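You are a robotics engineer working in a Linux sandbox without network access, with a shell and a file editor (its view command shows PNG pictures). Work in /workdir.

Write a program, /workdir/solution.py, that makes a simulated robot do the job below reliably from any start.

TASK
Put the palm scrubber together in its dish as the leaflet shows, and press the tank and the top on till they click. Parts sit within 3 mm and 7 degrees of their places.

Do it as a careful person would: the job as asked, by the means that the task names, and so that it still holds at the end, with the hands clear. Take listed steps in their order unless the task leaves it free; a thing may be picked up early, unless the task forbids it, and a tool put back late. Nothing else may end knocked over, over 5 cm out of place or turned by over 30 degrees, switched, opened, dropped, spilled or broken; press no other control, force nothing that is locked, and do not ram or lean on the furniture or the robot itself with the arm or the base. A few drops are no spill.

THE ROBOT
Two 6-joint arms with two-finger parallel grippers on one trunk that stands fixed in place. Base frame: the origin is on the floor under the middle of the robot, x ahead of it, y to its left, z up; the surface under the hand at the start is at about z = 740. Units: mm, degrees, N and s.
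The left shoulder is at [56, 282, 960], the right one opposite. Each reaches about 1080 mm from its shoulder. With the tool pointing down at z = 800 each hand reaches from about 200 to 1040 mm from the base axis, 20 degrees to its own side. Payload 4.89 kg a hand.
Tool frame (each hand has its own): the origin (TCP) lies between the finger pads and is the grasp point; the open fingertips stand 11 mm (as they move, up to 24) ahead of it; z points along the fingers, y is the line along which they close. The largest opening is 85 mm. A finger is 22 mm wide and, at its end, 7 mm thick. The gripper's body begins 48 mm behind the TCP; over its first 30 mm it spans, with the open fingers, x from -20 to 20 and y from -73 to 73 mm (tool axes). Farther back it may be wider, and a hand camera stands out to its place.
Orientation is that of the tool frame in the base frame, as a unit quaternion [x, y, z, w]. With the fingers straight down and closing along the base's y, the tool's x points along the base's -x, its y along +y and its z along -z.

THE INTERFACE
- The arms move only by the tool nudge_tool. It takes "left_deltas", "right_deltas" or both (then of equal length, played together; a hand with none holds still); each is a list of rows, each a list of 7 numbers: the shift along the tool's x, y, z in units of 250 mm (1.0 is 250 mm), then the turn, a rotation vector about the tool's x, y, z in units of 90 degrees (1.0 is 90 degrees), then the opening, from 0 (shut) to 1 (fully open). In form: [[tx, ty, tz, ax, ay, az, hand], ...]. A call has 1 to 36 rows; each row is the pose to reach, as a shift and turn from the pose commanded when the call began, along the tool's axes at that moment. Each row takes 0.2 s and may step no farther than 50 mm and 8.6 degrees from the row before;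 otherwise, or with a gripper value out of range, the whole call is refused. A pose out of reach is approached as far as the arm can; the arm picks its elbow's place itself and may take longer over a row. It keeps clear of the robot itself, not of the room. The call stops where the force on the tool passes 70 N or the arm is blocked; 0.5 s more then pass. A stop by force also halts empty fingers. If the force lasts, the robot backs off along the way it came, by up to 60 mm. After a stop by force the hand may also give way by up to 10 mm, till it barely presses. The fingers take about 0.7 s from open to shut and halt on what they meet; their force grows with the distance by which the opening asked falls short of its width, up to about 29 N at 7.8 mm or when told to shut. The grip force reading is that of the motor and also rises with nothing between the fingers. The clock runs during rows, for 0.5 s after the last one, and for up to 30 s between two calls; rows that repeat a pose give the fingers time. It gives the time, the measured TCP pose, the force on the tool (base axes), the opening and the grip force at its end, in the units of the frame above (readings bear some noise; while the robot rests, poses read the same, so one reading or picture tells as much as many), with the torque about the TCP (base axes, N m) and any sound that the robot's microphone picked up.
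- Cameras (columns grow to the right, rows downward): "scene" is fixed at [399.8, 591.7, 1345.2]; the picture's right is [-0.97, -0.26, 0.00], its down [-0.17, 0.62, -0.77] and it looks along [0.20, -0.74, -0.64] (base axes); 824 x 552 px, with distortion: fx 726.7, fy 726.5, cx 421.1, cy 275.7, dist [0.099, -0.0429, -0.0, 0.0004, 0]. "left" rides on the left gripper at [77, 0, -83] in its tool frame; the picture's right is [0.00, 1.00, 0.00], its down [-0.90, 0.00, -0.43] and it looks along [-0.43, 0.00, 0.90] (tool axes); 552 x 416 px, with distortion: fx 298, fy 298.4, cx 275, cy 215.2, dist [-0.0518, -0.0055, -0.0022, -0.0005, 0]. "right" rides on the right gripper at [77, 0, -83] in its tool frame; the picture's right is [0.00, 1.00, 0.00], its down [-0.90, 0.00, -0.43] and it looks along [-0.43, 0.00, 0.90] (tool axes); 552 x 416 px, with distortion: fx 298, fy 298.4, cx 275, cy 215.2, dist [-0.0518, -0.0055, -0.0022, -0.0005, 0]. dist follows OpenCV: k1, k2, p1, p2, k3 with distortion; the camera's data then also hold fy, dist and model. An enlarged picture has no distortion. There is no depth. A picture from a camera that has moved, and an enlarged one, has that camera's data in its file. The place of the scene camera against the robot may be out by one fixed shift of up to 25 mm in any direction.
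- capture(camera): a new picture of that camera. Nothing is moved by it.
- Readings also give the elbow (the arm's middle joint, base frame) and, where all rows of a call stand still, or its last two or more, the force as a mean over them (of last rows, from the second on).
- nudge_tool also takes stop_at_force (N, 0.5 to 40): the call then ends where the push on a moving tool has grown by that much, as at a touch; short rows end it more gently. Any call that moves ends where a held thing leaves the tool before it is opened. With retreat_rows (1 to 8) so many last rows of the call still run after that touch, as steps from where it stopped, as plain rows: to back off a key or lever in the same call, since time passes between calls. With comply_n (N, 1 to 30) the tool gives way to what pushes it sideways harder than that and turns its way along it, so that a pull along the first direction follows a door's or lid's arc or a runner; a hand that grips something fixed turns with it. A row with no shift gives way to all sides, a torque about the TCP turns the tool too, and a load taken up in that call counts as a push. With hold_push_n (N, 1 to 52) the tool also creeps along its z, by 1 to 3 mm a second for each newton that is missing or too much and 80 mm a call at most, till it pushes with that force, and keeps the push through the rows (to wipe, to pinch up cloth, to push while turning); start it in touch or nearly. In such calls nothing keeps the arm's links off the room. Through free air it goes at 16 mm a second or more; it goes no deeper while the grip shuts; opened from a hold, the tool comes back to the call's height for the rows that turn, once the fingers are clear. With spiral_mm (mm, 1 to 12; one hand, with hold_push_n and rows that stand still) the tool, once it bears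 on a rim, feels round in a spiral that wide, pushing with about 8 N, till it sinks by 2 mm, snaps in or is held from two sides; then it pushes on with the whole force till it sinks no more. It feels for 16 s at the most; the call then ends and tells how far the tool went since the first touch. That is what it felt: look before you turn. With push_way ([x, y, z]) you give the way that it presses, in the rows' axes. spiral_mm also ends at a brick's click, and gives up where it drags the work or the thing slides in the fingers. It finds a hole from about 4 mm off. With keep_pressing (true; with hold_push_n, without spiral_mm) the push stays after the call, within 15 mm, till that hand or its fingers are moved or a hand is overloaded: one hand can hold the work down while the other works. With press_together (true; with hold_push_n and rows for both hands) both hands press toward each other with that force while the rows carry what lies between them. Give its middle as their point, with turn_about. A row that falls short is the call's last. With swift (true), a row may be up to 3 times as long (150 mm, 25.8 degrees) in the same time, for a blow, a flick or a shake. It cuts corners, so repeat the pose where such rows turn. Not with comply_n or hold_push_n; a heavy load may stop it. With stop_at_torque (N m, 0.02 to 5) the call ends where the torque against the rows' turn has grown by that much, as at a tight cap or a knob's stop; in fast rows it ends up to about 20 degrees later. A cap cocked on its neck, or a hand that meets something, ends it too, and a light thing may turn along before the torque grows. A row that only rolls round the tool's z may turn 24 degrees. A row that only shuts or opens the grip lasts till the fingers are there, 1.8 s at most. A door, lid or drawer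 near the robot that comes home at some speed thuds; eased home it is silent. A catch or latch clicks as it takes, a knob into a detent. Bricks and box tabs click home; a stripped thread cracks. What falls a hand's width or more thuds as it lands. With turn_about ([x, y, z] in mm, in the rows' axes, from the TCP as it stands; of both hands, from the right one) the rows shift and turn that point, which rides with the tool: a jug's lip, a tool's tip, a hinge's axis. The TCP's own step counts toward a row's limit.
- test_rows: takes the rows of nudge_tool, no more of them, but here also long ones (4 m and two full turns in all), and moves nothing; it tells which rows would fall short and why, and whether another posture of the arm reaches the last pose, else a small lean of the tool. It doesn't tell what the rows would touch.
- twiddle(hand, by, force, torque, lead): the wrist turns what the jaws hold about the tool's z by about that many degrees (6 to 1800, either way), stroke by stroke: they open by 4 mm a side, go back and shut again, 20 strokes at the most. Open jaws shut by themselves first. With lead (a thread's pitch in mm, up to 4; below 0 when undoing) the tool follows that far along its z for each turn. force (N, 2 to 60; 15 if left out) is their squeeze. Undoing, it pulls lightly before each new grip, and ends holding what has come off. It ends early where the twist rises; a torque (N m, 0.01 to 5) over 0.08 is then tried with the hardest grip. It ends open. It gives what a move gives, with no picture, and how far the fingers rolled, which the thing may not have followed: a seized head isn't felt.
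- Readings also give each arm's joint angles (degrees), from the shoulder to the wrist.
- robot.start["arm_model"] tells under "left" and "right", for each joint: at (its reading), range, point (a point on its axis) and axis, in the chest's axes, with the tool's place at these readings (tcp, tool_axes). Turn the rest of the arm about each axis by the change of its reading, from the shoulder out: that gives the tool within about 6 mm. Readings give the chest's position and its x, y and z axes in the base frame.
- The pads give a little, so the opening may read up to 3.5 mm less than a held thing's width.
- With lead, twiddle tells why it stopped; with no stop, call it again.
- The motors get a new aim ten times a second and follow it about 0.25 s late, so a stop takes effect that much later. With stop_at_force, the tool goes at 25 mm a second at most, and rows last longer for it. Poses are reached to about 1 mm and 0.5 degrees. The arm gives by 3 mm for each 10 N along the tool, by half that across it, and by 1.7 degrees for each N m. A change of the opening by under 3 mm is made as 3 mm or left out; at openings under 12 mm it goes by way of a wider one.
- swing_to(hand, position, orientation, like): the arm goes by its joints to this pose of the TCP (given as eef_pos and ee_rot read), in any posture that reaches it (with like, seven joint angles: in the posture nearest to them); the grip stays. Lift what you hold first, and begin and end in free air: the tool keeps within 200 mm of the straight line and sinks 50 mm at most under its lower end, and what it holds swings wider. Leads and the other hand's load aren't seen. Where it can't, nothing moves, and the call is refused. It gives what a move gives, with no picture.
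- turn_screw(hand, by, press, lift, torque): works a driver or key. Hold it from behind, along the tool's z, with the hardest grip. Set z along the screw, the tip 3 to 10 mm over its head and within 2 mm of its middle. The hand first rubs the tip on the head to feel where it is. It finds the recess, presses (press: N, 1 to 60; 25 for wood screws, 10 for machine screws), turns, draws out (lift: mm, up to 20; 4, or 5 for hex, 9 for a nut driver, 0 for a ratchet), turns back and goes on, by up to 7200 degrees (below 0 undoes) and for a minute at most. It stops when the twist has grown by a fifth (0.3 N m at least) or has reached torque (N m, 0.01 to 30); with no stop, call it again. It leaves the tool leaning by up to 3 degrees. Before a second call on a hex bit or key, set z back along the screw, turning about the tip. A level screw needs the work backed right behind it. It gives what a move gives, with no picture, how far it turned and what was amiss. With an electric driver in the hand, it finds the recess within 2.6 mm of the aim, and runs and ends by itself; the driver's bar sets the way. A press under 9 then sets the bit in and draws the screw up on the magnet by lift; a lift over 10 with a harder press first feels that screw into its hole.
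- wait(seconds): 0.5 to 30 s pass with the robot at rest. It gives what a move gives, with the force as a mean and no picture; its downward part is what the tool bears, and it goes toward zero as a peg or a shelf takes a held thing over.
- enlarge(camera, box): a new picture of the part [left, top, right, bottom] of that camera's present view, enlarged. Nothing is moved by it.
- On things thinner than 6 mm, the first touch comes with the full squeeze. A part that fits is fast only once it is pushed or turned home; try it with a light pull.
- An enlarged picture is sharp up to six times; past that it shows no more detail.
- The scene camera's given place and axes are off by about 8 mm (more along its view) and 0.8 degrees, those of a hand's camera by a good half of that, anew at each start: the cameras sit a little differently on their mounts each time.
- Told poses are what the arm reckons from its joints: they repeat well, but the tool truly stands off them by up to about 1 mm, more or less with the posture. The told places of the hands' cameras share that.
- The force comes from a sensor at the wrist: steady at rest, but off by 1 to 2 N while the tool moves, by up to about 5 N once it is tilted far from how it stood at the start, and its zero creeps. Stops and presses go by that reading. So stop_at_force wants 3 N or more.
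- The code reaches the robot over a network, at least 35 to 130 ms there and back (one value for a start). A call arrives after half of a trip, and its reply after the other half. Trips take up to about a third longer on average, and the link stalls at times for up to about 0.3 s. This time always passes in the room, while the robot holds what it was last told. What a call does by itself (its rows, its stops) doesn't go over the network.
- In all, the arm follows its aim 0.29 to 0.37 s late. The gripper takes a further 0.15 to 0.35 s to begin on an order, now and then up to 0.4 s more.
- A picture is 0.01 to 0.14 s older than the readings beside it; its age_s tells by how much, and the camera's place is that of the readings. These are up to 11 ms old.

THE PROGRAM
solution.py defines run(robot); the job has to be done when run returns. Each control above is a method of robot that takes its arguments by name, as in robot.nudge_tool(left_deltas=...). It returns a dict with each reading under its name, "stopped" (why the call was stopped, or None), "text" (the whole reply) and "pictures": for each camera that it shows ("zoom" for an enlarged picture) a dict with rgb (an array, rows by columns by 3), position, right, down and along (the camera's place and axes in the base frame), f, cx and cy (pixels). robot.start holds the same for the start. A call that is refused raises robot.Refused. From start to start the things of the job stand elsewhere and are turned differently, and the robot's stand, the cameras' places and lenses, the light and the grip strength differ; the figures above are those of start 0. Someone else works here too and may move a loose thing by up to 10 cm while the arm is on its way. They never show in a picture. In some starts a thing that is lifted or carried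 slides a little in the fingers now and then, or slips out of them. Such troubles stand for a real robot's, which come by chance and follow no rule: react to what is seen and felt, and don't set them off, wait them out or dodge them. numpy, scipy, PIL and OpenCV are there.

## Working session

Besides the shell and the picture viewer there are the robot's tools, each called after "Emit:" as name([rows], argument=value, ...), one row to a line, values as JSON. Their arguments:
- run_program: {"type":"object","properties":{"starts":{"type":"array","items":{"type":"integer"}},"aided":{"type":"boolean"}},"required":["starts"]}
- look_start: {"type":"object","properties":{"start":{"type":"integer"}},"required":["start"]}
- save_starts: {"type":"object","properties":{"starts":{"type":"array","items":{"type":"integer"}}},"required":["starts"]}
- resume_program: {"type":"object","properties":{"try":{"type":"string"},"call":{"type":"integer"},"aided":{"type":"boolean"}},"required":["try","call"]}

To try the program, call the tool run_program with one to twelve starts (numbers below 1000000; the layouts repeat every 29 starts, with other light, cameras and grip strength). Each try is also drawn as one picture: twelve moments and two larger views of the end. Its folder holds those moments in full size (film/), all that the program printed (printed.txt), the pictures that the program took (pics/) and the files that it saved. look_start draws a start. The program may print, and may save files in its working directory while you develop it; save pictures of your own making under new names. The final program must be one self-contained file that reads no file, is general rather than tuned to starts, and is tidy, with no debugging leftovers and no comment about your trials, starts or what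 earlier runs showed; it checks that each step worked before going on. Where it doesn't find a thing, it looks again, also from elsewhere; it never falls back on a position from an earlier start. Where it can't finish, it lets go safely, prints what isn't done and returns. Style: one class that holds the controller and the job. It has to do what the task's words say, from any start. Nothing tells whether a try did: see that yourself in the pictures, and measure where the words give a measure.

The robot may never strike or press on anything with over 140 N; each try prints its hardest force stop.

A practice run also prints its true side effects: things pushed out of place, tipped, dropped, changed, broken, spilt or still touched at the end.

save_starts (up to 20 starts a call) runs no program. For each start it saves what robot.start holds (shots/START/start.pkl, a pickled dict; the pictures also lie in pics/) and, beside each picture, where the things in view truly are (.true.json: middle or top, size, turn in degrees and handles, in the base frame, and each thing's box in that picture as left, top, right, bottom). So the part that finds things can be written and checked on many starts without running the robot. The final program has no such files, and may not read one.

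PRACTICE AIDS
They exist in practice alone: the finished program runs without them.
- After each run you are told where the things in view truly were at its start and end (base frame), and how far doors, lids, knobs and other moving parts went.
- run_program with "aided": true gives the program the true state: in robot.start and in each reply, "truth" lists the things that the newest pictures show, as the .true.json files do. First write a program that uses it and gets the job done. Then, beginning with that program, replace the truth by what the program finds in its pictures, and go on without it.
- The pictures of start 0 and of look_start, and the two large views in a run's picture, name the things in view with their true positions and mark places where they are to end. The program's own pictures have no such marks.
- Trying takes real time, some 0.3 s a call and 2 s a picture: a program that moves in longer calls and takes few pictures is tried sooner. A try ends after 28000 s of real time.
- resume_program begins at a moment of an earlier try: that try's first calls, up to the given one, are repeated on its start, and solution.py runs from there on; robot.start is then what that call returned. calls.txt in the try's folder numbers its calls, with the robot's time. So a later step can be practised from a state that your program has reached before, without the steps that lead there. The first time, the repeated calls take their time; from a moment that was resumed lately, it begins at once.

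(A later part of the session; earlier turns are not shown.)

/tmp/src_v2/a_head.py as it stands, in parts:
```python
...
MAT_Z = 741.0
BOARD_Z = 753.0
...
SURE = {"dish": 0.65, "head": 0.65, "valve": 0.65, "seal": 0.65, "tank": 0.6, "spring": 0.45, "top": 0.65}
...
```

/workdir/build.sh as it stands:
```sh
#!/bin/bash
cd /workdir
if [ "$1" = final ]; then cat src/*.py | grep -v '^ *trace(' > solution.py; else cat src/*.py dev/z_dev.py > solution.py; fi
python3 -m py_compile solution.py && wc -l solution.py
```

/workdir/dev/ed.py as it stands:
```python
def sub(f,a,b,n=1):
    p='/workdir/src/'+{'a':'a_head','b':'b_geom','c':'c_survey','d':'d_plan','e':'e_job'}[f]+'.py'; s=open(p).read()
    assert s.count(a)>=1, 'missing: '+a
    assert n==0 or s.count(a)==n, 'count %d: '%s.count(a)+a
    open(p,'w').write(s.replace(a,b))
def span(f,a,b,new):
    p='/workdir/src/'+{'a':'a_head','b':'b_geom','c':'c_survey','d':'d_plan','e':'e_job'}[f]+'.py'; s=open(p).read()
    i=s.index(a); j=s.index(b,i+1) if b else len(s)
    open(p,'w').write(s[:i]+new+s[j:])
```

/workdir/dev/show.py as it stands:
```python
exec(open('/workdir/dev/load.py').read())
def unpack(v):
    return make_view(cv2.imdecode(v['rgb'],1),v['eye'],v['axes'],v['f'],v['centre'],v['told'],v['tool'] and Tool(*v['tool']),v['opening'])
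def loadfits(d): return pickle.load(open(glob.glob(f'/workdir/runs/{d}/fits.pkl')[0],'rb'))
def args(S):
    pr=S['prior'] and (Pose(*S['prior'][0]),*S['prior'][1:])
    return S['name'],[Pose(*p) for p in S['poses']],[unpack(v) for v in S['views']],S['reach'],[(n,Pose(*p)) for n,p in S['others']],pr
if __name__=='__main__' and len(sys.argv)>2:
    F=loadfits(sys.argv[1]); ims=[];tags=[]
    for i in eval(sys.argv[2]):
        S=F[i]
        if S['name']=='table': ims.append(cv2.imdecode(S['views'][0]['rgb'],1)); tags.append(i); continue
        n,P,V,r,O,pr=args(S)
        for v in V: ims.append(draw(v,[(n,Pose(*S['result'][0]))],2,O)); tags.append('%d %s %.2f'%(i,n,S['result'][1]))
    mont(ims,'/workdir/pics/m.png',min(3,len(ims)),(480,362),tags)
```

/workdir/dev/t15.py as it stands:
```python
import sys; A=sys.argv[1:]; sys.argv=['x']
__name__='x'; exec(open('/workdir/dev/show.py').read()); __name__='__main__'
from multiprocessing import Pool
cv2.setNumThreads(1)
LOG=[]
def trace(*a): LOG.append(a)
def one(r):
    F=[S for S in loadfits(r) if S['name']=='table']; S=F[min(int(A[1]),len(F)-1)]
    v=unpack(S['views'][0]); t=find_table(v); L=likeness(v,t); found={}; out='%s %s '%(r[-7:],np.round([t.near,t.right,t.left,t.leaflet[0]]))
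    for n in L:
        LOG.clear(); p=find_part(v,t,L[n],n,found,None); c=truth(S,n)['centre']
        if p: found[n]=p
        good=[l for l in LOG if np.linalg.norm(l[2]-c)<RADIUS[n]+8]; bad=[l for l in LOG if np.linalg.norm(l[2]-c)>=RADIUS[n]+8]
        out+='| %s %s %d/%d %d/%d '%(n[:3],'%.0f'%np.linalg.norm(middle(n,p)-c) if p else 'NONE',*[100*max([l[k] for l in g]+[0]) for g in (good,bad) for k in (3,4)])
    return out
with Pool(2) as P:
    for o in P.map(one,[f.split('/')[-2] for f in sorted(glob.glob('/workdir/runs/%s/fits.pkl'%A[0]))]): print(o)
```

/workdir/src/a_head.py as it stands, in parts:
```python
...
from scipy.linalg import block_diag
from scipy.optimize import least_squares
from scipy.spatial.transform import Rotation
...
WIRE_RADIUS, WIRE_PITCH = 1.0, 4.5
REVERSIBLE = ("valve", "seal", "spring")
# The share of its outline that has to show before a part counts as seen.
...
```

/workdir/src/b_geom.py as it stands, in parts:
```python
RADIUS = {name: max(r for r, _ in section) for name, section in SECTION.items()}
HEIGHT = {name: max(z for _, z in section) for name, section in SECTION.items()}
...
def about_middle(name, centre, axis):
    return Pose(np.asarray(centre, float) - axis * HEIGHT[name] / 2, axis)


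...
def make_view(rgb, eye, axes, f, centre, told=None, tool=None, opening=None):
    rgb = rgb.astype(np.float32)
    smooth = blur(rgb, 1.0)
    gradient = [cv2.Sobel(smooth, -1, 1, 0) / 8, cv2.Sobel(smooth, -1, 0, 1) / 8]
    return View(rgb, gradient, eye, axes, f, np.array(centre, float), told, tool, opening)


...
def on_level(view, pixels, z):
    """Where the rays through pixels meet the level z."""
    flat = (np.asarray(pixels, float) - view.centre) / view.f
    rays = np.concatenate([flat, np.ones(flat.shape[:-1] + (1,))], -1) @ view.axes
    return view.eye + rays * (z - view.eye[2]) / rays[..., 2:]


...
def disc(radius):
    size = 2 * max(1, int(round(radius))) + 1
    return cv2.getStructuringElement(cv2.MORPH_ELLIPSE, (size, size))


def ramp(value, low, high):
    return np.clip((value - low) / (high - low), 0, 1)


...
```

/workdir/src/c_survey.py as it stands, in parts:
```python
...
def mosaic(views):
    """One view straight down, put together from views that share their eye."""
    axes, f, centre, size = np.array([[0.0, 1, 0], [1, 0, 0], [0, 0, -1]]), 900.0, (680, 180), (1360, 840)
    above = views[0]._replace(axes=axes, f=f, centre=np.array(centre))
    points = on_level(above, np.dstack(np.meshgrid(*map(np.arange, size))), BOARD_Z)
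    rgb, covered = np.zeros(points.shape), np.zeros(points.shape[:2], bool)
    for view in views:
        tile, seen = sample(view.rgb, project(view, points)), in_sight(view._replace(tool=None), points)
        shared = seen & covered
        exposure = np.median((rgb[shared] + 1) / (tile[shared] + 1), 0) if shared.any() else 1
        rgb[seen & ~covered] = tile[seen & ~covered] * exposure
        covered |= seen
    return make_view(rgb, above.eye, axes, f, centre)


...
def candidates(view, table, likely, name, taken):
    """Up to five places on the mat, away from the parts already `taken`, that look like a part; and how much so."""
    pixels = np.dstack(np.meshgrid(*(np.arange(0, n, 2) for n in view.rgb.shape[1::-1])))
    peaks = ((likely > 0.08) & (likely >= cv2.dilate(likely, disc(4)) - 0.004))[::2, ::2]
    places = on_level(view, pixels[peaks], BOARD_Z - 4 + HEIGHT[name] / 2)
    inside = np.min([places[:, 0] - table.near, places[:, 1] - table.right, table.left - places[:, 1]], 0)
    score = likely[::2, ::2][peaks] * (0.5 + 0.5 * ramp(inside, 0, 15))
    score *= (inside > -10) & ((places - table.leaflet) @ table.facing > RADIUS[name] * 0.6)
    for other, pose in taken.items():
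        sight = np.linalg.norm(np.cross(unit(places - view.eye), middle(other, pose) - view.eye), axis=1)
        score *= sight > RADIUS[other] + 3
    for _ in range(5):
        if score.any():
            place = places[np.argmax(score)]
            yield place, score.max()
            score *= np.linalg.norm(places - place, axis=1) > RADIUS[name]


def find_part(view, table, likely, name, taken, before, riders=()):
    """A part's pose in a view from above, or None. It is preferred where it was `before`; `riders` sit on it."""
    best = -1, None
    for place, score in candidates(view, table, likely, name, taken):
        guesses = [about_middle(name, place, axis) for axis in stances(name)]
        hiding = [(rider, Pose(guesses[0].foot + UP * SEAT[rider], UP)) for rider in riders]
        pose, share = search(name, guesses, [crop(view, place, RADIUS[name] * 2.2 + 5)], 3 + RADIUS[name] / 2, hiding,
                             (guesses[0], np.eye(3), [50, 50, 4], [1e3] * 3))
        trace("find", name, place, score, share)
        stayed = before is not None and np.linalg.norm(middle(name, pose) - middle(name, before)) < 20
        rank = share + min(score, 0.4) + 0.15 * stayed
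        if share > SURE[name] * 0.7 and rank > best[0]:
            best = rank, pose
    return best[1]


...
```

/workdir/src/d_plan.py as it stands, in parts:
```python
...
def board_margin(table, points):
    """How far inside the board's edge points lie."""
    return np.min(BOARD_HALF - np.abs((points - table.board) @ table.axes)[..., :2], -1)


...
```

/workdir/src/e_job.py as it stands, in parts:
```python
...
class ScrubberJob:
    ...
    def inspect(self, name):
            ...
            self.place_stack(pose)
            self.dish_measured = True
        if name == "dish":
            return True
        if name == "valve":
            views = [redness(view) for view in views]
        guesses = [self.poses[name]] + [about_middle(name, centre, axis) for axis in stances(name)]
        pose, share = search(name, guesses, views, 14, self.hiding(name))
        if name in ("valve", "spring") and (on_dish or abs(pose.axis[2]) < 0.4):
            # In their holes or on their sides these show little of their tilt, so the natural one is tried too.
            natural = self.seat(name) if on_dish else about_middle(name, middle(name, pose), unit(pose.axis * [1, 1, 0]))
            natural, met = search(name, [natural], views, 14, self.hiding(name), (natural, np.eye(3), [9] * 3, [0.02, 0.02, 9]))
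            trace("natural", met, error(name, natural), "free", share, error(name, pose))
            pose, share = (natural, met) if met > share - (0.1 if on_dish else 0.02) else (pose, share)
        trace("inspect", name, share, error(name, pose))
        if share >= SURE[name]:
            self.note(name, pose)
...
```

View /workdir/pics/m.png

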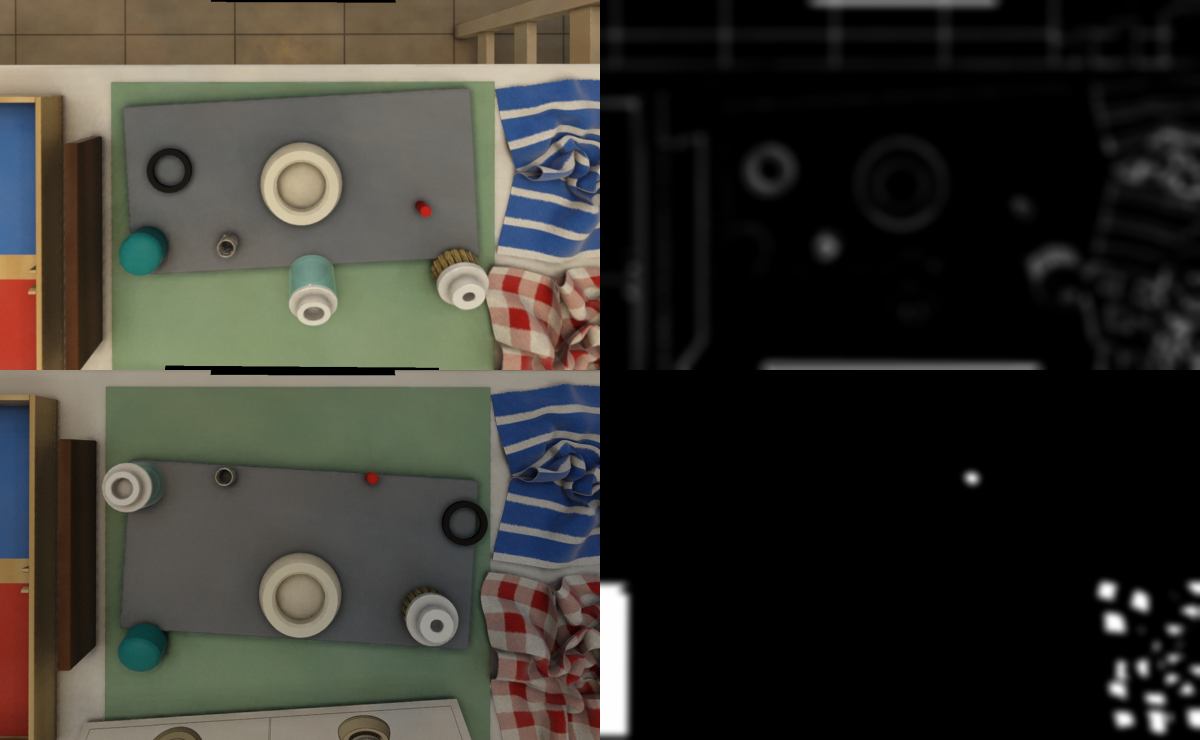

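```bash
cd /workdir && cat > /tmp/e5.py <<'EOF'
exec(open('dev/ed.py').read())
sub('c','''    return make_view(rgb, above.eye, axes, f, centre)''','''    _, nearest_covered = distance_transform_edt(~covered, return_indices=True)
    return make_view(rgb[tuple(nearest_covered)], above.eye, axes, f, centre)''')
sub('a','from scipy.optimize','from scipy.ndimage import distance_transform_edt\nfrom scipy.optimize')
span('c','''    pixels = np.dstack(np.meshgrid(*(np.arange(0, n, 2)''','''    score *= (inside > -10)''','''    peaks = (likely > 0.08) & (likely >= cv2.dilate(likely, disc(4)))
    places = on_level(view, np.argwhere(peaks)[:, ::-1], BOARD_Z - 4 + HEIGHT[name] / 2)
    inside = np.min([places[:, 0] - table.near, places[:, 1] - table.right, table.left - places[:, 1]], 0)
    score = likely[peaks] * (0.5 + 0.5 * ramp(inside, 0, 15))
''')
sub('c','[50, 50, 4], [1e3] * 3','[50, 50, (RADIUS[name] / 22) ** 2], [1e3] * 3')
EOF
python3 /tmp/e5.py; export OMP_NUM_THREADS=1 OPENBLAS_NUM_THREADS=1; python3 dev/t15.py '01[678]*' 2 | sed -E 's/ +/ /g; s/\[.*\| val/ val/'; ./build.sh
```

```text
_start3  val 5 87/98 0/0 | spr 6 40/75 14/25 
_start0  val 6 89/96 49/44 | spr 9 61/43 23/22 
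start15  val 5 86/97 49/47 | spr 8 59/47 16/36 
start16  val 5 88/97 49/48 | spr 6 43/75 25/37 
_start6  val 13 91/63 49/49 | spr 9 41/58 21/29 
start30  val 6 88/99 0/0 | spr 4 63/69 24/31 
start31  val 8 87/99 0/0 | spr 12 62/48 25/27 
start33  val 5 86/99 0/0 | spr 9 65/44 22/16 
start34  val 5 85/99 49/44 | spr 8 39/70 14/29 
start36  val 5 88/99 49/43 | spr NONE 0/0 44/15 
start37  val 6 87/100 49/45 | spr 6 39/57 18/37 
start38  val 5 83/95 49/43 | spr 5 40/67 24/39 
start39  val 7 90/100 49/45 | spr 8 62/52 21/30 
1419 solution.py
```

```bash
cd /workdir && cat > /tmp/e6.py <<'EOF'
exec(open('dev/ed.py').read())
sub('c','''    places = on_level(view, np.argwhere(peaks)[:, ::-1], BOARD_Z - 4 + HEIGHT[name] / 2)
''','''    on_board, on_mat = (on_level(view, np.argwhere(peaks)[:, ::-1], z + HEIGHT[name] / 2) for z in (BOARD_Z, MAT_Z))
    places = np.where(board_margin(table, on_board)[:, None] > 0, on_board, on_mat)
''')
sub('c','''        rank = share + min(score, 0.4) + 0.15 * stayed
        if share > SURE[name] * 0.7 and rank > best[0]:''','''        rank = share + min(score, 0.6) + 0.15 * stayed
        if share > SURE[name] * 0.65 and rank > best[0]:''')
sub('c','    best = -1, None\n','    best = SURE[name] + 0.2, None\n')
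EOF
python3 /tmp/e6.py; export OMP_NUM_THREADS=1 OPENBLAS_NUM_THREADS=1; python3 dev/t15.py '01[678]*' 2 | sed -E 's/ +/ /g; s/\[.*\] //'; ./build.sh
```

```text
_start3 | dis 2 58/93 0/0 | top 1 98/87 0/0 | sea 1 48/92 0/0 | hea 1 87/94 78/48 | tan 2 89/80 63/22 | val 1 87/97 0/0 | spr 4 40/78 13/30 
_start0 | dis 2 86/93 0/0 | top 2 97/91 0/0 | sea 2 51/96 10/63 | hea 1 89/89 83/48 | tan 2 87/79 68/35 | val 2 89/95 0/0 | spr 1 61/45 23/15 
start15 | dis 2 82/91 0/0 | top 3 94/91 0/0 | sea 8 51/92 0/0 | hea 3 85/70 69/47 | tan 1 95/82 49/27 | val 1 86/96 0/0 | spr 3 59/44 16/18 
start16 | dis 2 88/92 0/0 | top 0 97/91 0/0 | sea 1 53/99 12/63 | hea 1 89/88 36/27 | tan 1 96/85 56/31 | val 1 88/95 0/0 | spr 3 43/76 25/31 
_start6 | dis 1 90/94 0/0 | top 1 96/91 0/0 | sea 1 50/99 15/62 | hea 1 87/89 62/51 | tan 2 77/77 30/37 | val 5 91/80 0/0 | spr 16 41/55 21/19 
start30 | dis 3 69/96 0/0 | top 2 96/92 0/0 | sea 3 49/99 0/0 | hea 3 85/86 73/52 | tan 2 77/78 61/30 | val 2 88/100 0/0 | spr 3 63/65 14/30 
start31 | dis 7 55/93 0/0 | top 7 97/90 0/0 | sea 8 47/99 0/0 | hea 6 91/87 81/45 | tan 7 82/86 40/35 | val 8 87/98 0/0 | spr 9 62/48 23/8 
start33 | dis 2 63/92 0/0 | top 1 96/93 0/0 | sea 8 50/77 0/0 | hea 1 85/92 76/49 | tan 1 77/77 49/31 | val 1 86/98 0/0 | spr 1 65/49 22/18 
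start34 | dis 2 90/88 4/72 | top 2 95/85 0/0 | sea 7 49/91 0/0 | hea 1 89/89 78/49 | tan 2 81/76 41/29 | val 2 85/99 0/0 | spr 5 39/67 12/29 
start36 | dis 2 83/91 0/0 | top 2 97/87 0/0 | sea 1 49/99 0/0 | hea 4 82/74 64/44 | tan 2 91/81 30/40 | val 1 88/98 0/0 | spr 3 36/63 11/31 
start37 | dis 2 88/87 0/0 | top 7 97/82 0/0 | sea 2 46/98 0/0 | hea 2 90/86 65/43 | tan 2 92/84 11/22 | val 2 87/100 0/0 | spr 2 39/57 13/30 
start38 | dis 3 64/94 8/19 | top 5 97/86 0/0 | sea 2 54/98 0/0 | hea 1 86/90 70/51 | tan 1 70/72 67/29 | val 3 83/99 0/0 | spr 3 40/75 14/32 
start39 | dis 3 55/94 0/0 | top 1 96/80 0/0 | sea 3 49/97 0/0 | hea 2 88/94 82/53 | tan 2 86/74 55/36 | val 3 90/100 0/0 | spr 2 62/55 21/20 
1420 solution.py
```

Emit:
run_program(starts=[36,40,41,42,43,46,47,48], aided=true)

```text
start 36: the program ran to its end; ended at 15 s after 16 calls; force stops 0; side effects: none; picture: runs/019_start36/film.png
truly, at the start (base frame, mm): scrubber dish middle [607.0, -82.0, 764.0], turned -87.0 degrees; bristle head middle [711.0, 91.0, 768.0], turned -172.0 degrees; soap valve middle [633.0, 51.0, 764.0], turned 111.0 degrees; tank seal middle [593.0, -228.0, 756.0], turned 58.0 degrees; pump spring middle [673.0, -162.0, 763.0], turned 28.0 degrees; soap tank middle [718.0, -70.0, 775.0], turned -61.0 degrees; pump top middle [679.0, -253.0, 768.0], turned 146.0 degrees; cloth tray middle [705.0, -480.0, 760.0], turned -90.0 degrees; tray divider middle [675.0, -317.0, 766.0], turned 0.0 degrees; striped glass cloth middle [597.0, 255.0, 750.0], its own corners [[701.0, 356.0, 745.0], [540.0, 382.0, 741.0], [504.0, 141.0, 741.0], [692.0, 142.0, 743.0]], 55% lying open; checked tea towel middle [807.0, 252.0, 754.0], its own corners [[854.0, 288.0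, 748.0], [751.0, 364.0, 726.0], [704.0, 135.0, 748.0], [917.0, 158.0, 741.0]], 37% lying open; lemon curd jar middle [585.0, -710.0, 766.0], turned -90.0 degrees; shortbread box middle [705.0, -710.0, 756.0], turned 3.0 degrees; small grey board middle [607.0, -82.0, 747.0], turned -87.0 degrees
truly, at the end (base frame, mm): scrubber dish middle [607.0, -82.0, 764.0], turned -87.0 degrees; bristle head middle [711.0, 91.0, 768.0], turned -172.0 degrees; soap valve middle [633.0, 51.0, 764.0], turned 111.0 degrees; tank seal middle [593.0, -228.0, 756.0], turned 58.0 degrees; pump spring middle [673.0, -162.0, 763.0], turned 28.0 degrees; soap tank middle [718.0, -70.0, 775.0], turned -61.0 degrees; pump top middle [679.0, -253.0, 768.0], turned 146.0 degrees; small grey board middle [607.0, -82.0, 747.0], turned -87.0 degrees; striped glass cloth middle [597.0, 255.0, 750.0], its own corners [[701.0, 356.0, 745.0], [540.0, 382.0, 741.0], [504.0, 141.0, 741.0], [692.0, 142.0, 743.0]], 55% lying open; tray divider middle [675.0, -317.0, 766.0], turned 0.0 degrees; scrubber leaflet middle [956.0, -98.0, 874.0], turned -96.0 degrees
ile "solution.py", line 1033, in survey
    for found in self.surveys():
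                 ~~~~~~~~~~~~^^
  File "solution.py", line 1026, in surveys
    self.note(name, pose)
    ~~~~~~~~~^^^^^^^^^^^^
  File "solution.py", line 1043, in note
    self.place_stack(pose)
    ~~~~~~~~~~~~~~~~^^^^^^
  File "solution.py", line 1058, in place_stack
    self.poses.update({name: self.seat(name) for name in self.stack})
                             ~~~~~~~~~^^^^^^
  File "solution.py", line 1061, in seat
    foot, axis = self.poses[base]
    ^^^^^^^^^^
ValueError: too many values to unpack (expected 2)

start 40: the program ran to its end; ended at 14 s after 16 calls; force stops 0; side effects: none; picture: runs/019_start40/film.png
truly, at the start (base frame, mm): scrubber dish middle [666.0, -144.0, 764.0], turned 60.0 degrees; bristle head middle [643.0, 126.0, 773.0], turned -95.0 degrees; soap valve middle [486.0, 69.0, 747.0], turned 86.0 degrees; tank seal middle [563.0, 125.0, 756.0], turned -93.0 degrees; pump spring middle [509.0, -48.0, 763.0], turned -38.0 degrees; soap tank middle [705.0, -33.0, 774.0], turned 163.0 degrees; pump top middle [493.0, -131.0, 768.0], turned 57.0 degrees; tray divider middle [575.0, -267.0, 766.0], turned 0.0 degrees; striped glass cloth middle [498.0, 305.0, 750.0], its own corners [[601.0, 406.0, 745.0], [440.0, 432.0, 741.0], [404.0, 191.0, 741.0], [592.0, 191.0, 743.0]], 55% lying open; checked tea towel middle [707.0, 301.0, 754.0], its own corners [[754.0, 337.0, 748.0], [651.0, 414.0, 726.0], [605.0, 185.0, 748.0], [817.0, 207.0, 741.0]], 37% lying open; small grey board middle [591.0, -36.0, 747.0], turned -93.0 degrees; cloth tray middle [605.0, -430.0, 760.0], turned -90.0 degrees; scrubber leaflet middle [853.0, -70.0, 874.0], turned -89.0 degrees
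truly, at the end (base frame, mm): scrubber dish middle [666.0, -144.0, 764.0], turned 60.0 degrees; bristle head middle [643.0, 126.0, 773.0], turned -95.0 degrees; soap valve middle [486.0, 69.0, 747.0], turned 86.0 degrees; tank seal middle [563.0, 125.0, 756.0], turned -93.0 degrees; pump spring middle [509.0, -48.0, 763.0], turned -38.0 degrees; soap tank middle [705.0, -33.0, 774.0], turned 163.0 degrees; pump top middle [493.0, -131.0, 768.0], turned 57.0 degrees; striped glass cloth middle [498.0, 305.0, 750.0], its own corners [[601.0, 406.0, 745.0], [440.0, 432.0, 741.0], [404.0, 191.0, 741.0], [592.0, 191.0, 743.0]], 55% lying open; small grey board middle [591.0, -36.0, 747.0], turned -93.0 degrees; checked tea towel middle [707.0, 301.0, 754.0], its own corners [[754.0, 337.0, 748.0], [651.0, 414.0, 726.0], [605.0, 185.0, 748.0], [817.0, 207.0, 741.0]], 37% lying open; scrubber leaflet middle [853.0, -70.0, 874.0], turned -89.0 degrees; tray divider middle [575.0, -267.0, 766.0], turned 0.0 degrees
ile "solution.py", line 1033, in survey
    for found in self.surveys():
                 ~~~~~~~~~~~~^^
  File "solution.py", line 1026, in surveys
    self.note(name, pose)
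    ~~~~~~~~~^^^^^^^^^^^^
  File "solution.py", line 1043, in note
    self.place_stack(pose)
    ~~~~~~~~~~~~~~~~^^^^^^
  File "solution.py", line 1058, in place_stack
    self.poses.update({name: self.seat(name) for name in self.stack})
                             ~~~~~~~~~^^^^^^
  File "solution.py", line 1061, in seat
    foot, axis = self.poses[base]
    ^^^^^^^^^^
ValueError: too many values to unpack (expected 2)

start 41: the program ran to its end; ended at 19 s after 17 calls; force stops 0; side effects: none; picture: runs/019_start41/film.png
truly, at the start (base frame, mm): scrubber dish middle [595.0, 69.0, 764.0], turned -127.0 degrees; bristle head middle [803.0, 221.0, 767.0], turned 18.0 degrees; soap valve middle [743.0, 29.0, 764.0], turned -168.0 degrees; tank seal middle [792.0, 16.0, 754.0], turned -179.0 degrees; pump spring middle [712.0, 173.0, 763.0], turned -72.0 degrees; soap tank middle [635.0, -100.0, 779.0], turned 29.0 degrees; pump top middle [728.0, -97.0, 768.0], turned 79.0 degrees; tray divider middle [675.0, -167.0, 766.0], turned 0.0 degrees; cloth tray middle [705.0, -330.0, 760.0], turned -90.0 degrees; striped glass cloth middle [598.0, 405.0, 750.0], its own corners [[701.0, 506.0, 745.0], [540.0, 532.0, 741.0], [504.0, 291.0, 741.0], [692.0, 291.0, 743.0]], 55% lying open; lemon curd jar middle [585.0, -560.0, 766.0], turned -90.0 degrees; checked tea towel middle [807.0, 401.0, 754.0], its own corners [[854.0, 437.0, 748.0], [751.0, 514.0, 726.0], [705.0, 285.0, 748.0], [917.0, 307.0, 741.0]], 37% lying open; small grey board middle [689.0, 73.0, 747.0], turned -88.0 degrees; shortbread box middle [705.0, -560.0, 756.0], turned 3.0 degrees
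truly, at the end (base frame, mm): scrubber dish middle [595.0, 69.0, 764.0], turned -127.0 degrees; bristle head middle [803.0, 221.0, 767.0], turned 18.0 degrees; soap valve middle [743.0, 29.0, 764.0], turned -168.0 degrees; tank seal middle [792.0, 16.0, 754.0], turned -179.0 degrees; pump spring middle [712.0, 173.0, 763.0], turned -72.0 degrees; soap tank middle [635.0, -100.0, 779.0], turned 29.0 degrees; pump top middle [728.0, -97.0, 768.0], turned 79.0 degrees; lemon curd jar middle [585.0, -560.0, 766.0], turned -90.0 degrees; plum jam jar middle [575.0, -655.0, 766.0], turned -90.0 degrees; shortbread box middle [705.0, -560.0, 756.0], turned 3.0 degrees; small grey board middle [689.0, 73.0, 747.0], turned -88.0 degrees; fudge box middle [690.0, -650.0, 755.0], turned -4.0 degrees; cloth tray middle [705.0, -330.0, 760.0], turned -90.0 degrees; brown carton left bottom flap middle [600.0, -805.0, 748.0], turned to 0.0 degrees (shut 90.0, open 0.0); tray divider middle [675.0, -167.0, 766.0], turned 0.0 degrees; scrubber leaflet middle [955.0, 36.0, 874.0], turned -89.0 degrees
truly, parts that move: brown carton left bottom flap turns from 90 (shut) to 0 (open) degrees: 0 at the start, 0 to 0 on the way, 0 at the end
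ile "solution.py", line 1033, in survey
    for found in self.surveys():
                 ~~~~~~~~~~~~^^
  File "solution.py", line 1026, in surveys
    self.note(name, pose)
    ~~~~~~~~~^^^^^^^^^^^^
  File "solution.py", line 1043, in note
    self.place_stack(pose)
    ~~~~~~~~~~~~~~~~^^^^^^
  File "solution.py", line 1058, in place_stack
    self.poses.update({name: self.seat(name) for name in self.stack})
                             ~~~~~~~~~^^^^^^
  File "solution.py", line 1061, in seat
    foot, axis = self.poses[base]
    ^^^^^^^^^^
ValueError: too many values to unpack (expected 2)

start 42: the program ran to its end; ended at 15 s after 16 calls; force stops 0; side effects: none; picture: runs/019_start42/film.png
truly, at the start (base frame, mm): scrubber dish middle [541.0, -33.0, 764.0], turned -110.0 degrees; bristle head middle [698.0, -21.0, 769.0], turned 112.0 degrees; soap valve middle [575.0, 115.0, 764.0], turned 148.0 degrees; tank seal middle [498.0, 139.0, 756.0], turned 136.0 degrees; pump spring middle [656.0, -185.0, 763.0], turned 30.0 degrees; soap tank middle [653.0, -122.0, 779.0], turned 109.0 degrees; pump top middle [557.0, -190.0, 768.0], turned -88.0 degrees; checked tea towel middle [707.0, 302.0, 754.0], its own corners [[754.0, 338.0, 748.0], [651.0, 414.0, 726.0], [604.0, 185.0, 748.0], [817.0, 208.0, 741.0]], 37% lying open; striped glass cloth middle [497.0, 305.0, 750.0], its own corners [[601.0, 406.0, 745.0], [440.0, 432.0, 741.0], [404.0, 191.0, 741.0], [592.0, 192.0, 743.0]], 55% lying open; cloth tray middle [605.0, -430.0, 760.0], turned -90.0 degrees; tray divider middle [575.0, -267.0, 766.0], turned 0.0 degrees; small grey board middle [586.0, -29.0, 747.0], turned -88.0 degrees; scrubber leaflet middle [866.0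, -51.0, 874.0], turned -93.0 degrees; shortbread box middle [605.0, -660.0, 756.0], turned 3.0 degrees
truly, at the end (base frame, mm): scrubber dish middle [541.0, -33.0, 764.0], turned -110.0 degrees; bristle head middle [698.0, -21.0, 769.0], turned 112.0 degrees; soap valve middle [575.0, 115.0, 764.0], turned 148.0 degrees; tank seal middle [498.0, 139.0, 756.0], turned 136.0 degrees; pump spring middle [656.0, -185.0, 763.0], turned 30.0 degrees; soap tank middle [653.0, -122.0, 779.0], turned 109.0 degrees; pump top middle [557.0, -190.0, 768.0], turned -88.0 degrees; striped glass cloth middle [497.0, 305.0, 750.0], its own corners [[601.0, 406.0, 745.0], [440.0, 432.0, 741.0], [404.0, 191.0, 741.0], [592.0, 192.0, 743.0]], 55% lying open; small grey board middle [586.0, -29.0, 747.0], turned -88.0 degrees; checked tea towel middle [707.0, 302.0, 754.0], its own corners [[754.0, 338.0, 748.0], [651.0, 414.0, 726.0], [604.0, 185.0, 748.0], [817.0, 208.0, 741.0]], 37% lying open; scrubber leaflet middle [866.0, -51.0, 874.0], turned -93.0 degrees; tray divider middle [575.0, -267.0, 766.0], turned 0.0 degrees
ile "solution.py", line 1033, in survey
    for found in self.surveys():
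                 ~~~~~~~~~~~~^^
  File "solution.py", line 1026, in surveys
    self.note(name, pose)
    ~~~~~~~~~^^^^^^^^^^^^
  File "solution.py", line 1043, in note
    self.place_stack(pose)
    ~~~~~~~~~~~~~~~~^^^^^^
  File "solution.py", line 1058, in place_stack
    self.poses.update({name: self.seat(name) for name in self.stack})
                             ~~~~~~~~~^^^^^^
  File "solution.py", line 1061, in seat
    foot, axis = self.poses[base]
    ^^^^^^^^^^
ValueError: too many values to unpack (expected 2)

start 43: the program ran to its end; ended at 20 s after 17 calls; force stops 0; side effects: none; picture: runs/019_start43/film.png
truly, at the start (base frame, mm): scrubber dish middle [731.0, 77.0, 764.0], turned -153.0 degrees; bristle head middle [752.0, 199.0, 773.0], turned 25.0 degrees; soap valve middle [618.0, 68.0, 764.0], turned 25.0 degrees; tank seal middle [599.0, 142.0, 756.0], turned -72.0 degrees; pump spring middle [638.0, -92.0, 763.0], turned 147.0 degrees; soap tank middle [730.0, -35.0, 779.0], turned -90.0 degrees; pump top middle [716.0, -115.0, 768.0], turned -167.0 degrees; tray divider middle [675.0, -167.0, 766.0], turned 0.0 degrees; cloth tray middle [705.0, -330.0, 760.0], turned -90.0 degrees; small grey board middle [695.0, 70.0, 747.0], turned -90.0 degrees; striped glass cloth middle [598.0, 405.0, 750.0], its own corners [[701.0, 506.0, 745.0], [540.0, 532.0, 741.0], [504.0, 291.0, 741.0], [692.0, 291.0, 743.0]], 55% lying open; checked tea towel middle [807.0, 401.0, 754.0], its own corners [[854.0, 437.0, 748.0], [751.0, 514.0, 726.0], [705.0, 285.0, 748.0], [917.0, 307.0, 741.0]], 37% lying open; lemon curd jar middle [585.0, -560.0, 766.0], turned -90.0 degrees; scrubber leaflet middle [946.0, 48.0, 874.0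], turned -96.0 degrees; shortbread box middle [705.0, -560.0, 756.0], turned 3.0 degrees
truly, at the end (base frame, mm): scrubber dish middle [731.0, 77.0, 764.0], turned -153.0 degrees; bristle head middle [752.0, 199.0, 773.0], turned 25.0 degrees; soap valve middle [618.0, 68.0, 764.0], turned 25.0 degrees; tank seal middle [599.0, 142.0, 756.0], turned -72.0 degrees; pump spring middle [638.0, -92.0, 763.0], turned 147.0 degrees; soap tank middle [730.0, -35.0, 779.0], turned -90.0 degrees; pump top middle [716.0, -115.0, 768.0], turned -167.0 degrees; lemon curd jar middle [585.0, -560.0, 766.0], turned -90.0 degrees; plum jam jar middle [575.0, -655.0, 766.0], turned -90.0 degrees; shortbread box middle [705.0, -560.0, 756.0], turned 3.0 degrees; small grey board middle [695.0, 70.0, 747.0], turned -90.0 degrees; fudge box middle [690.0, -650.0, 755.0], turned -4.0 degrees; cloth tray middle [705.0, -330.0, 760.0], turned -90.0 degrees; brown carton left bottom flap middle [600.0, -805.0, 748.0], turned to 0.0 degrees (shut 90.0, open 0.0); scrubber leaflet middle [946.0, 48.0, 874.0], turned -96.0 degrees; tray divider middle [675.0, -167.0, 766.0], turned 0.0 degrees
truly, parts that move: brown carton left bottom flap turns from 90 (shut) to 0 (open) degrees: 0 at the start, 0 to 0 on the way, 0 at the end
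ile "solution.py", line 1033, in survey
    for found in self.surveys():
                 ~~~~~~~~~~~~^^
  File "solution.py", line 1026, in surveys
    self.note(name, pose)
    ~~~~~~~~~^^^^^^^^^^^^
  File "solution.py", line 1043, in note
    self.place_stack(pose)
    ~~~~~~~~~~~~~~~~^^^^^^
  File "solution.py", line 1058, in place_stack
    self.poses.update({name: self.seat(name) for name in self.stack})
                             ~~~~~~~~~^^^^^^
  File "solution.py", line 1061, in seat
    foot, axis = self.poses[base]
    ^^^^^^^^^^
ValueError: too many values to unpack (expected 2)

start 46: the program ran to its end; ended at 19 s after 17 calls; force stops 0; side effects: none; picture: runs/019_start46/film.png
truly, at the start (base frame, mm): scrubber dish middle [689.0, 123.0, 764.0], turned -147.0 degrees; bristle head middle [654.0, 278.0, 773.0], turned 117.0 degrees; soap valve middle [564.0, -61.0, 764.0], turned 122.0 degrees; tank seal middle [554.0, 281.0, 755.0], turned 139.0 degrees; pump spring middle [670.0, -90.0, 751.0], turned -179.0 degrees; soap tank middle [735.0, -9.0, 779.0], turned 25.0 degrees; pump top middle [619.0, -19.0, 768.0], turned -74.0 degrees; cloth tray middle [655.0, -280.0, 760.0], turned -90.0 degrees; tray divider middle [625.0, -117.0, 766.0], turned 0.0 degrees; striped glass cloth middle [548.0, 455.0, 750.0], its own corners [[651.0, 556.0, 745.0], [490.0, 582.0, 741.0], [454.0, 341.0, 741.0], [642.0, 341.0, 743.0]], 55% lying open; small grey board middle [653.0, 120.0, 747.0], turned -90.0 degrees; shortbread box middle [655.0, -510.0, 756.0], turned 3.0 degrees; lemon curd jar middle [535.0, -510.0, 766.0], turned -90.0 degrees; checked tea towel middle [757.0, 451.0, 754.0], its own corners [[804.0, 487.0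, 748.0], [701.0, 564.0, 726.0], [655.0, 335.0, 748.0], [867.0, 357.0, 741.0]], 37% lying open
truly, at the end (base frame, mm): scrubber dish middle [689.0, 123.0, 764.0], turned -147.0 degrees; bristle head middle [654.0, 278.0, 773.0], turned 117.0 degrees; soap valve middle [564.0, -61.0, 764.0], turned 122.0 degrees; tank seal middle [554.0, 281.0, 755.0], turned 139.0 degrees; pump spring middle [670.0, -90.0, 751.0], turned -179.0 degrees; soap tank middle [735.0, -9.0, 779.0], turned 25.0 degrees; pump top middle [619.0, -19.0, 768.0], turned -74.0 degrees; lemon curd jar middle [535.0, -510.0, 766.0], turned -90.0 degrees; plum jam jar middle [525.0, -605.0, 766.0], turned -90.0 degrees; shortbread box middle [655.0, -510.0, 756.0], turned 3.0 degrees; fudge box middle [640.0, -600.0, 755.0], turned -4.0 degrees; brown carton left bottom flap middle [550.0, -755.0, 748.0], turned to 0.0 degrees (shut 90.0, open 0.0); small grey board middle [653.0, 120.0, 747.0], turned -90.0 degrees; brown carton front bottom flap middle [546.0, -780.0, 742.0], turned to 0.0 degrees (shut 90.0, open 0.0); cloth tray middle [655.0, -280.0, 760.0], turned -90.0 degrees; brown carton left wall middle [625.0, -755.0, 748.0], turned to 2.0 degrees (shut 90.0, open 0.0)
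truly, parts that move: brown carton left bottom flap turns from 90 (shut) to 0 (open) degrees: 0 at the start, 0 to 0 on the way, 0 at the end; brown carton front bottom flap turns from 90 (shut) to 0 (open) degrees: 0 at the start, 0 to 0 on the way, 0 at the end; brown carton left wall turns from 90 (shut) to 0 (open) degrees: 2 at the start, 2 to 2 on the way, 2 at the end
ile "solution.py", line 1033, in survey
    for found in self.surveys():
                 ~~~~~~~~~~~~^^
  File "solution.py", line 1026, in surveys
    self.note(name, pose)
    ~~~~~~~~~^^^^^^^^^^^^
  File "solution.py", line 1043, in note
    self.place_stack(pose)
    ~~~~~~~~~~~~~~~~^^^^^^
  File "solution.py", line 1058, in place_stack
    self.poses.update({name: self.seat(name) for name in self.stack})
                             ~~~~~~~~~^^^^^^
  File "solution.py", line 1061, in seat
    foot, axis = self.poses[base]
    ^^^^^^^^^^
ValueError: too many values to unpack (expected 2)

start 47: the program ran to its end; ended at 20 s after 17 calls; force stops 0; side effects: none; picture: runs/019_start47/film.png
truly, at the start (base frame, mm): scrubber dish middle [590.0, 26.0, 764.0], turned -60.0 degrees; bristle head middle [705.0, 113.0, 773.0], turned -94.0 degrees; soap valve middle [588.0, 115.0, 764.0], turned -22.0 degrees; tank seal middle [639.0, 173.0, 756.0], turned -94.0 degrees; pump spring middle [683.0, -150.0, 763.0], turned -28.0 degrees; soap tank middle [775.0, -151.0, 767.0], turned 88.0 degrees; pump top middle [602.0, -111.0, 768.0], turned -169.0 degrees; tray divider middle [625.0, -217.0, 766.0], turned 0.0 degrees; cloth tray middle [655.0, -380.0, 760.0], turned -90.0 degrees; checked tea towel middle [757.0, 351.0, 754.0], its own corners [[804.0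, 387.0, 748.0], [701.0, 464.0, 726.0], [655.0, 235.0, 748.0], [867.0, 257.0, 741.0]], 37% lying open; striped glass cloth middle [548.0, 355.0, 750.0], its own corners [[651.0, 456.0, 745.0], [490.0, 482.0, 741.0], [454.0, 241.0, 741.0], [642.0, 241.0, 743.0]], 55% lying open; small grey board middle [664.0, 11.0, 747.0], turned -94.0 degrees; scrubber leaflet middle [898.0, 17.0, 874.0], turned -91.0 degrees; lemon curd jar middle [535.0, -610.0, 766.0], turned -90.0 degrees; shortbread box middle [655.0, -610.0, 756.0], turned 3.0 degrees
truly, at the end (base frame, mm): scrubber dish middle [590.0, 26.0, 764.0], turned -60.0 degrees; bristle head middle [705.0, 113.0, 773.0], turned -94.0 degrees; soap valve middle [588.0, 115.0, 764.0], turned -22.0 degrees; tank seal middle [639.0, 173.0, 756.0], turned -94.0 degrees; pump spring middle [683.0, -150.0, 763.0], turned -28.0 degrees; soap tank middle [775.0, -151.0, 767.0], turned 88.0 degrees; pump top middle [602.0, -111.0, 768.0], turned -169.0 degrees; lemon curd jar middle [535.0, -610.0, 766.0], turned -90.0 degrees; plum jam jar middle [525.0, -705.0, 766.0], turned -90.0 degrees; shortbread box middle [655.0, -610.0, 756.0], turned 3.0 degrees; cloth tray middle [655.0, -380.0, 760.0], turned -90.0 degrees; fudge box middle [640.0, -700.0, 755.0], turned -4.0 degrees; small grey board middle [664.0, 11.0, 747.0], turned -94.0 degrees; tray divider middle [625.0, -217.0, 766.0], turned 0.0 degrees; scrubber leaflet middle [898.0, 17.0, 874.0], turned -91.0 degrees; brown carton left bottom flap middle [550.0, -855.0, 748.0], turned to 0.0 degrees (shut 90.0, open 0.0)
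truly, parts that move: brown carton left bottom flap turns from 90 (shut) to 0 (open) degrees: 0 at the start, 0 to 0 on the way, 0 at the end
ile "solution.py", line 1033, in survey
    for found in self.surveys():
                 ~~~~~~~~~~~~^^
  File "solution.py", line 1026, in surveys
    self.note(name, pose)
    ~~~~~~~~~^^^^^^^^^^^^
  File "solution.py", line 1043, in note
    self.place_stack(pose)
    ~~~~~~~~~~~~~~~~^^^^^^
  File "solution.py", line 1058, in place_stack
    self.poses.update({name: self.seat(name) for name in self.stack})
                             ~~~~~~~~~^^^^^^
  File "solution.py", line 1061, in seat
    foot, axis = self.poses[base]
    ^^^^^^^^^^
ValueError: too many values to unpack (expected 2)

start 48: the program ran to its end; ended at 15 s after 16 calls; force stops 0; side effects: none; picture: runs/019_start48/film.png
truly, at the start (base frame, mm): scrubber dish middle [593.0, -91.0, 764.0], turned -88.0 degrees; bristle head middle [705.0, 52.0, 768.0], turned 49.0 degrees; soap valve middle [689.0, -221.0, 764.0], turned 25.0 degrees; tank seal middle [509.0, 9.0, 756.0], turned 5.0 degrees; pump spring middle [571.0, 68.0, 763.0], turned -52.0 degrees; soap tank middle [597.0, -239.0, 779.0], turned 9.0 degrees; pump top middle [518.0, -239.0, 768.0], turned -142.0 degrees; tray divider middle [575.0, -317.0, 766.0], turned 0.0 degrees; striped glass cloth middle [497.0, 255.0, 750.0], its own corners [[601.0, 356.0, 745.0], [440.0, 382.0, 741.0], [404.0, 141.0, 741.0], [592.0, 142.0, 743.0]], 55% lying open; cloth tray middle [605.0, -480.0, 760.0], turned -90.0 degrees; small grey board middle [593.0, -91.0, 747.0], turned -88.0 degrees; checked tea towel middle [707.0, 252.0, 754.0], its own corners [[754.0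, 288.0, 748.0], [651.0, 364.0, 726.0], [604.0, 135.0, 748.0], [817.0, 158.0, 741.0]], 37% lying open; scrubber leaflet middle [847.0, -84.0, 874.0], turned -88.0 degrees
truly, at the end (base frame, mm): scrubber dish middle [593.0, -91.0, 764.0], turned -88.0 degrees; bristle head middle [705.0, 52.0, 768.0], turned 49.0 degrees; soap valve middle [689.0, -221.0, 764.0], turned 25.0 degrees; tank seal middle [509.0, 9.0, 756.0], turned 5.0 degrees; pump spring middle [571.0, 68.0, 763.0], turned -52.0 degrees; soap tank middle [597.0, -239.0, 779.0], turned 9.0 degrees; pump top middle [518.0, -239.0, 768.0], turned -142.0 degrees; striped glass cloth middle [497.0, 255.0, 750.0], its own corners [[601.0, 356.0, 745.0], [440.0, 382.0, 741.0], [404.0, 141.0, 741.0], [592.0, 142.0, 743.0]], 55% lying open; small grey board middle [593.0, -91.0, 747.0], turned -88.0 degrees; scrubber leaflet middle [847.0, -84.0, 874.0], turned -88.0 degrees; tray divider middle [575.0, -317.0, 766.0], turned 0.0 degrees; checked tea towel middle [707.0, 252.0, 754.0], its own corners [[754.0, 288.0, 748.0], [651.0, 364.0, 726.0], [604.0, 135.0, 748.0], [817.0, 158.0, 741.0]], 37% lying open
ile "solution.py", line 1033, in survey
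    for found in self.surveys():
                 ~~~~~~~~~~~~^^
  File "solution.py", line 1026, in surveys
    self.note(name, pose)
    ~~~~~~~~~^^^^^^^^^^^^
  File "solution.py", line 1043, in note
    self.place_stack(pose)
    ~~~~~~~~~~~~~~~~^^^^^^
  File "solution.py", line 1058, in place_stack
    self.poses.update({name: self.seat(name) for name in self.stack})
                             ~~~~~~~~~^^^^^^
  File "solution.py", line 1061, in seat
    foot, axis = self.poses[base]
    ^^^^^^^^^^
ValueError: too many values to unpack (expected 2)
```

```bash
cd /workdir && cat > /tmp/e7.py <<'EOF'
exec(open('dev/ed.py').read())
sub('e','foot, axis = self.poses[base]','foot, axis, _ = self.poses[base]')
sub('c','[50, 50, (RADIUS[name] / 22) ** 2], [1e3] * 3','[50, 50, 1], [1e3] * 3')
sub('c','''        stayed = before''','''        if name in SMALL:
            pose = about_middle(name, place, pose.axis)
        stayed = before''')
sub('a','REVERSIBLE =','SMALL = ("valve", "spring")\nREVERSIBLE =')
sub('e','name in ("valve", "spring") and','name in SMALL and')
EOF
python3 /tmp/e7.py; grep -n '= pose$\|= self.poses\[[a-z"]*\]$' src/*.py | grep ','; export OMP_NUM_THREADS=1 OPENBLAS_NUM_THREADS=1; python3 dev/t15.py '01[678]*' 2 | sed -E 's/ +/ /g; s/\[.*\| val/ val/'; ./build.sh
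```

```text
src/e_job.py:280:        foot, axis, _ = self.poses[base]
_start3  val 1 87/97 0/0 | spr 3 40/76 13/29 
_start0  val 4 89/95 0/0 | spr 2 61/45 23/17 
start15  val 2 86/96 0/0 | spr 1 59/43 16/18 
start16  val 1 88/95 0/0 | spr 3 43/74 25/31 
_start6  val 5 91/87 0/0 | spr 15 41/56 21/19 
start30  val 3 88/100 0/0 | spr 2 63/65 14/36 
start31  val 7 87/98 0/0 | spr 8 62/48 23/11 
start33  val 1 86/98 0/0 | spr 1 65/50 22/18 
start34  val 1 85/99 0/0 | spr 1 39/65 12/28 
start36  val 1 88/98 0/0 | spr 2 36/64 11/30 
start37  val 4 87/100 0/0 | spr 7 39/56 13/34 
start38  val 2 83/99 0/0 | spr 3 40/75 14/33 
start39  val 5 90/100 0/0 | spr 2 62/56 21/19 
1423 solution.py
```

Emit:
run_program(starts=[46], aided=true)

```text
start 46: the program ran to its end; ended at 278 s after 182 calls; force stops 0; side effects: none; picture: runs/020_start46/film.png
truly, at the start (base frame, mm): scrubber dish middle [689.0, 123.0, 764.0], turned -147.0 degrees; bristle head middle [654.0, 278.0, 773.0], turned 117.0 degrees; soap valve middle [564.0, -61.0, 764.0], turned 122.0 degrees; tank seal middle [554.0, 281.0, 755.0], turned 139.0 degrees; pump spring middle [670.0, -90.0, 751.0], turned -179.0 degrees; soap tank middle [735.0, -9.0, 779.0], turned 25.0 degrees; pump top middle [619.0, -19.0, 768.0], turned -74.0 degrees; cloth tray middle [655.0, -280.0, 760.0], turned -90.0 degrees; tray divider middle [625.0, -117.0, 766.0], turned 0.0 degrees; striped glass cloth middle [548.0, 455.0, 750.0], its own corners [[651.0, 556.0, 745.0], [490.0, 582.0, 741.0], [454.0, 341.0, 741.0], [642.0, 341.0, 743.0]], 55% lying open; small grey board middle [653.0, 120.0, 747.0], turned -90.0 degrees; shortbread box middle [655.0, -510.0, 756.0], turned 3.0 degrees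; lemon curd jar middle [535.0, -510.0, 766.0], turned -90.0 degrees; checked tea towel middle [757.0, 451.0, 754.0], its own corners [[804.0, 487.0, 748.0], [701.0, 564.0, 726.0], [655.0, 335.0, 748.0], [867.0, 357.0, 741.0]], 37% lying open
truly, at the end (base frame, mm): scrubber dish middle [689.0, 122.0, 764.0], turned -147.0 degrees; bristle head middle [690.0, 123.0, 779.0], turned 104.0 degrees; soap valve middle [690.0, 123.0, 797.0], turned 138.0 degrees; tank seal middle [690.0, 123.0, 789.0], turned 132.0 degrees; pump spring middle [670.0, -90.0, 751.0], turned -179.0 degrees; soap tank middle [690.0, 123.0, 819.0], turned 40.0 degrees; pump top middle [619.0, -19.0, 768.0], turned -74.0 degrees; tray divider middle [625.0, -117.0, 766.0], turned 0.0 degrees; cloth tray middle [655.0, -280.0, 760.0], turned -90.0 degrees; lemon curd jar middle [535.0, -510.0, 766.0], turned -90.0 degrees; plum jam jar middle [525.0, -605.0, 766.0], turned -90.0 degrees; shortbread box middle [655.0, -510.0, 756.0], turned 3.0 degrees; small grey board middle [653.0, 120.0, 747.0], turned -90.0 degrees; fudge box middle [640.0, -600.0, 755.0], turned -4.0 degrees; scrubber leaflet middle [913.0, 83.0, 874.0], turned -86.0 degrees; brown carton left bottom flap middle [550.0, -755.0, 748.0], turned to 0.0 degrees (shut 90.0, open 0.0)
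truly, parts that move: brown carton left bottom flap turns from 90 (shut) to 0 (open) degrees: 0 at the start, 0 to 0 on the way, 0 at the end; brown carton front bottom flap turns from 90 (shut) to 0 (open) degrees: 0 at the start, 0 to 0 on the way, 0 at the end; brown carton left wall turns from 90 (shut) to 0 (open) degrees: 2 at the start, 2 to 2 on the way, 2 at the end
occurred:

Traceback (most recent call last):
  File "solution.py", line 1421, in run
    try: ScrubberJob(_Robot(robot)).run()
         ~~~~~~~~~~~~~~~~~~~~~~~~~~~~~~^^
  File "solution.py", line 1358, in run
    self.mount(name)
    ~~~~~~~~~~^^^^^^
  File "solution.py", line 1347, in mount
    trace("SETBACK", name, setback)
    ~~~~~^^^^^^^^^^^^^^^^^^^^^^^^^^
  File "solution.py", line 1387, in trace
    if len(_now) > 2 + _MOST: _out.write("ABORT %s\n" % (a,)); raise KeyError("abort")
                                                               ^^^^^^^^^^^^^^^^^^^^^^^
KeyError: 'abort'
```

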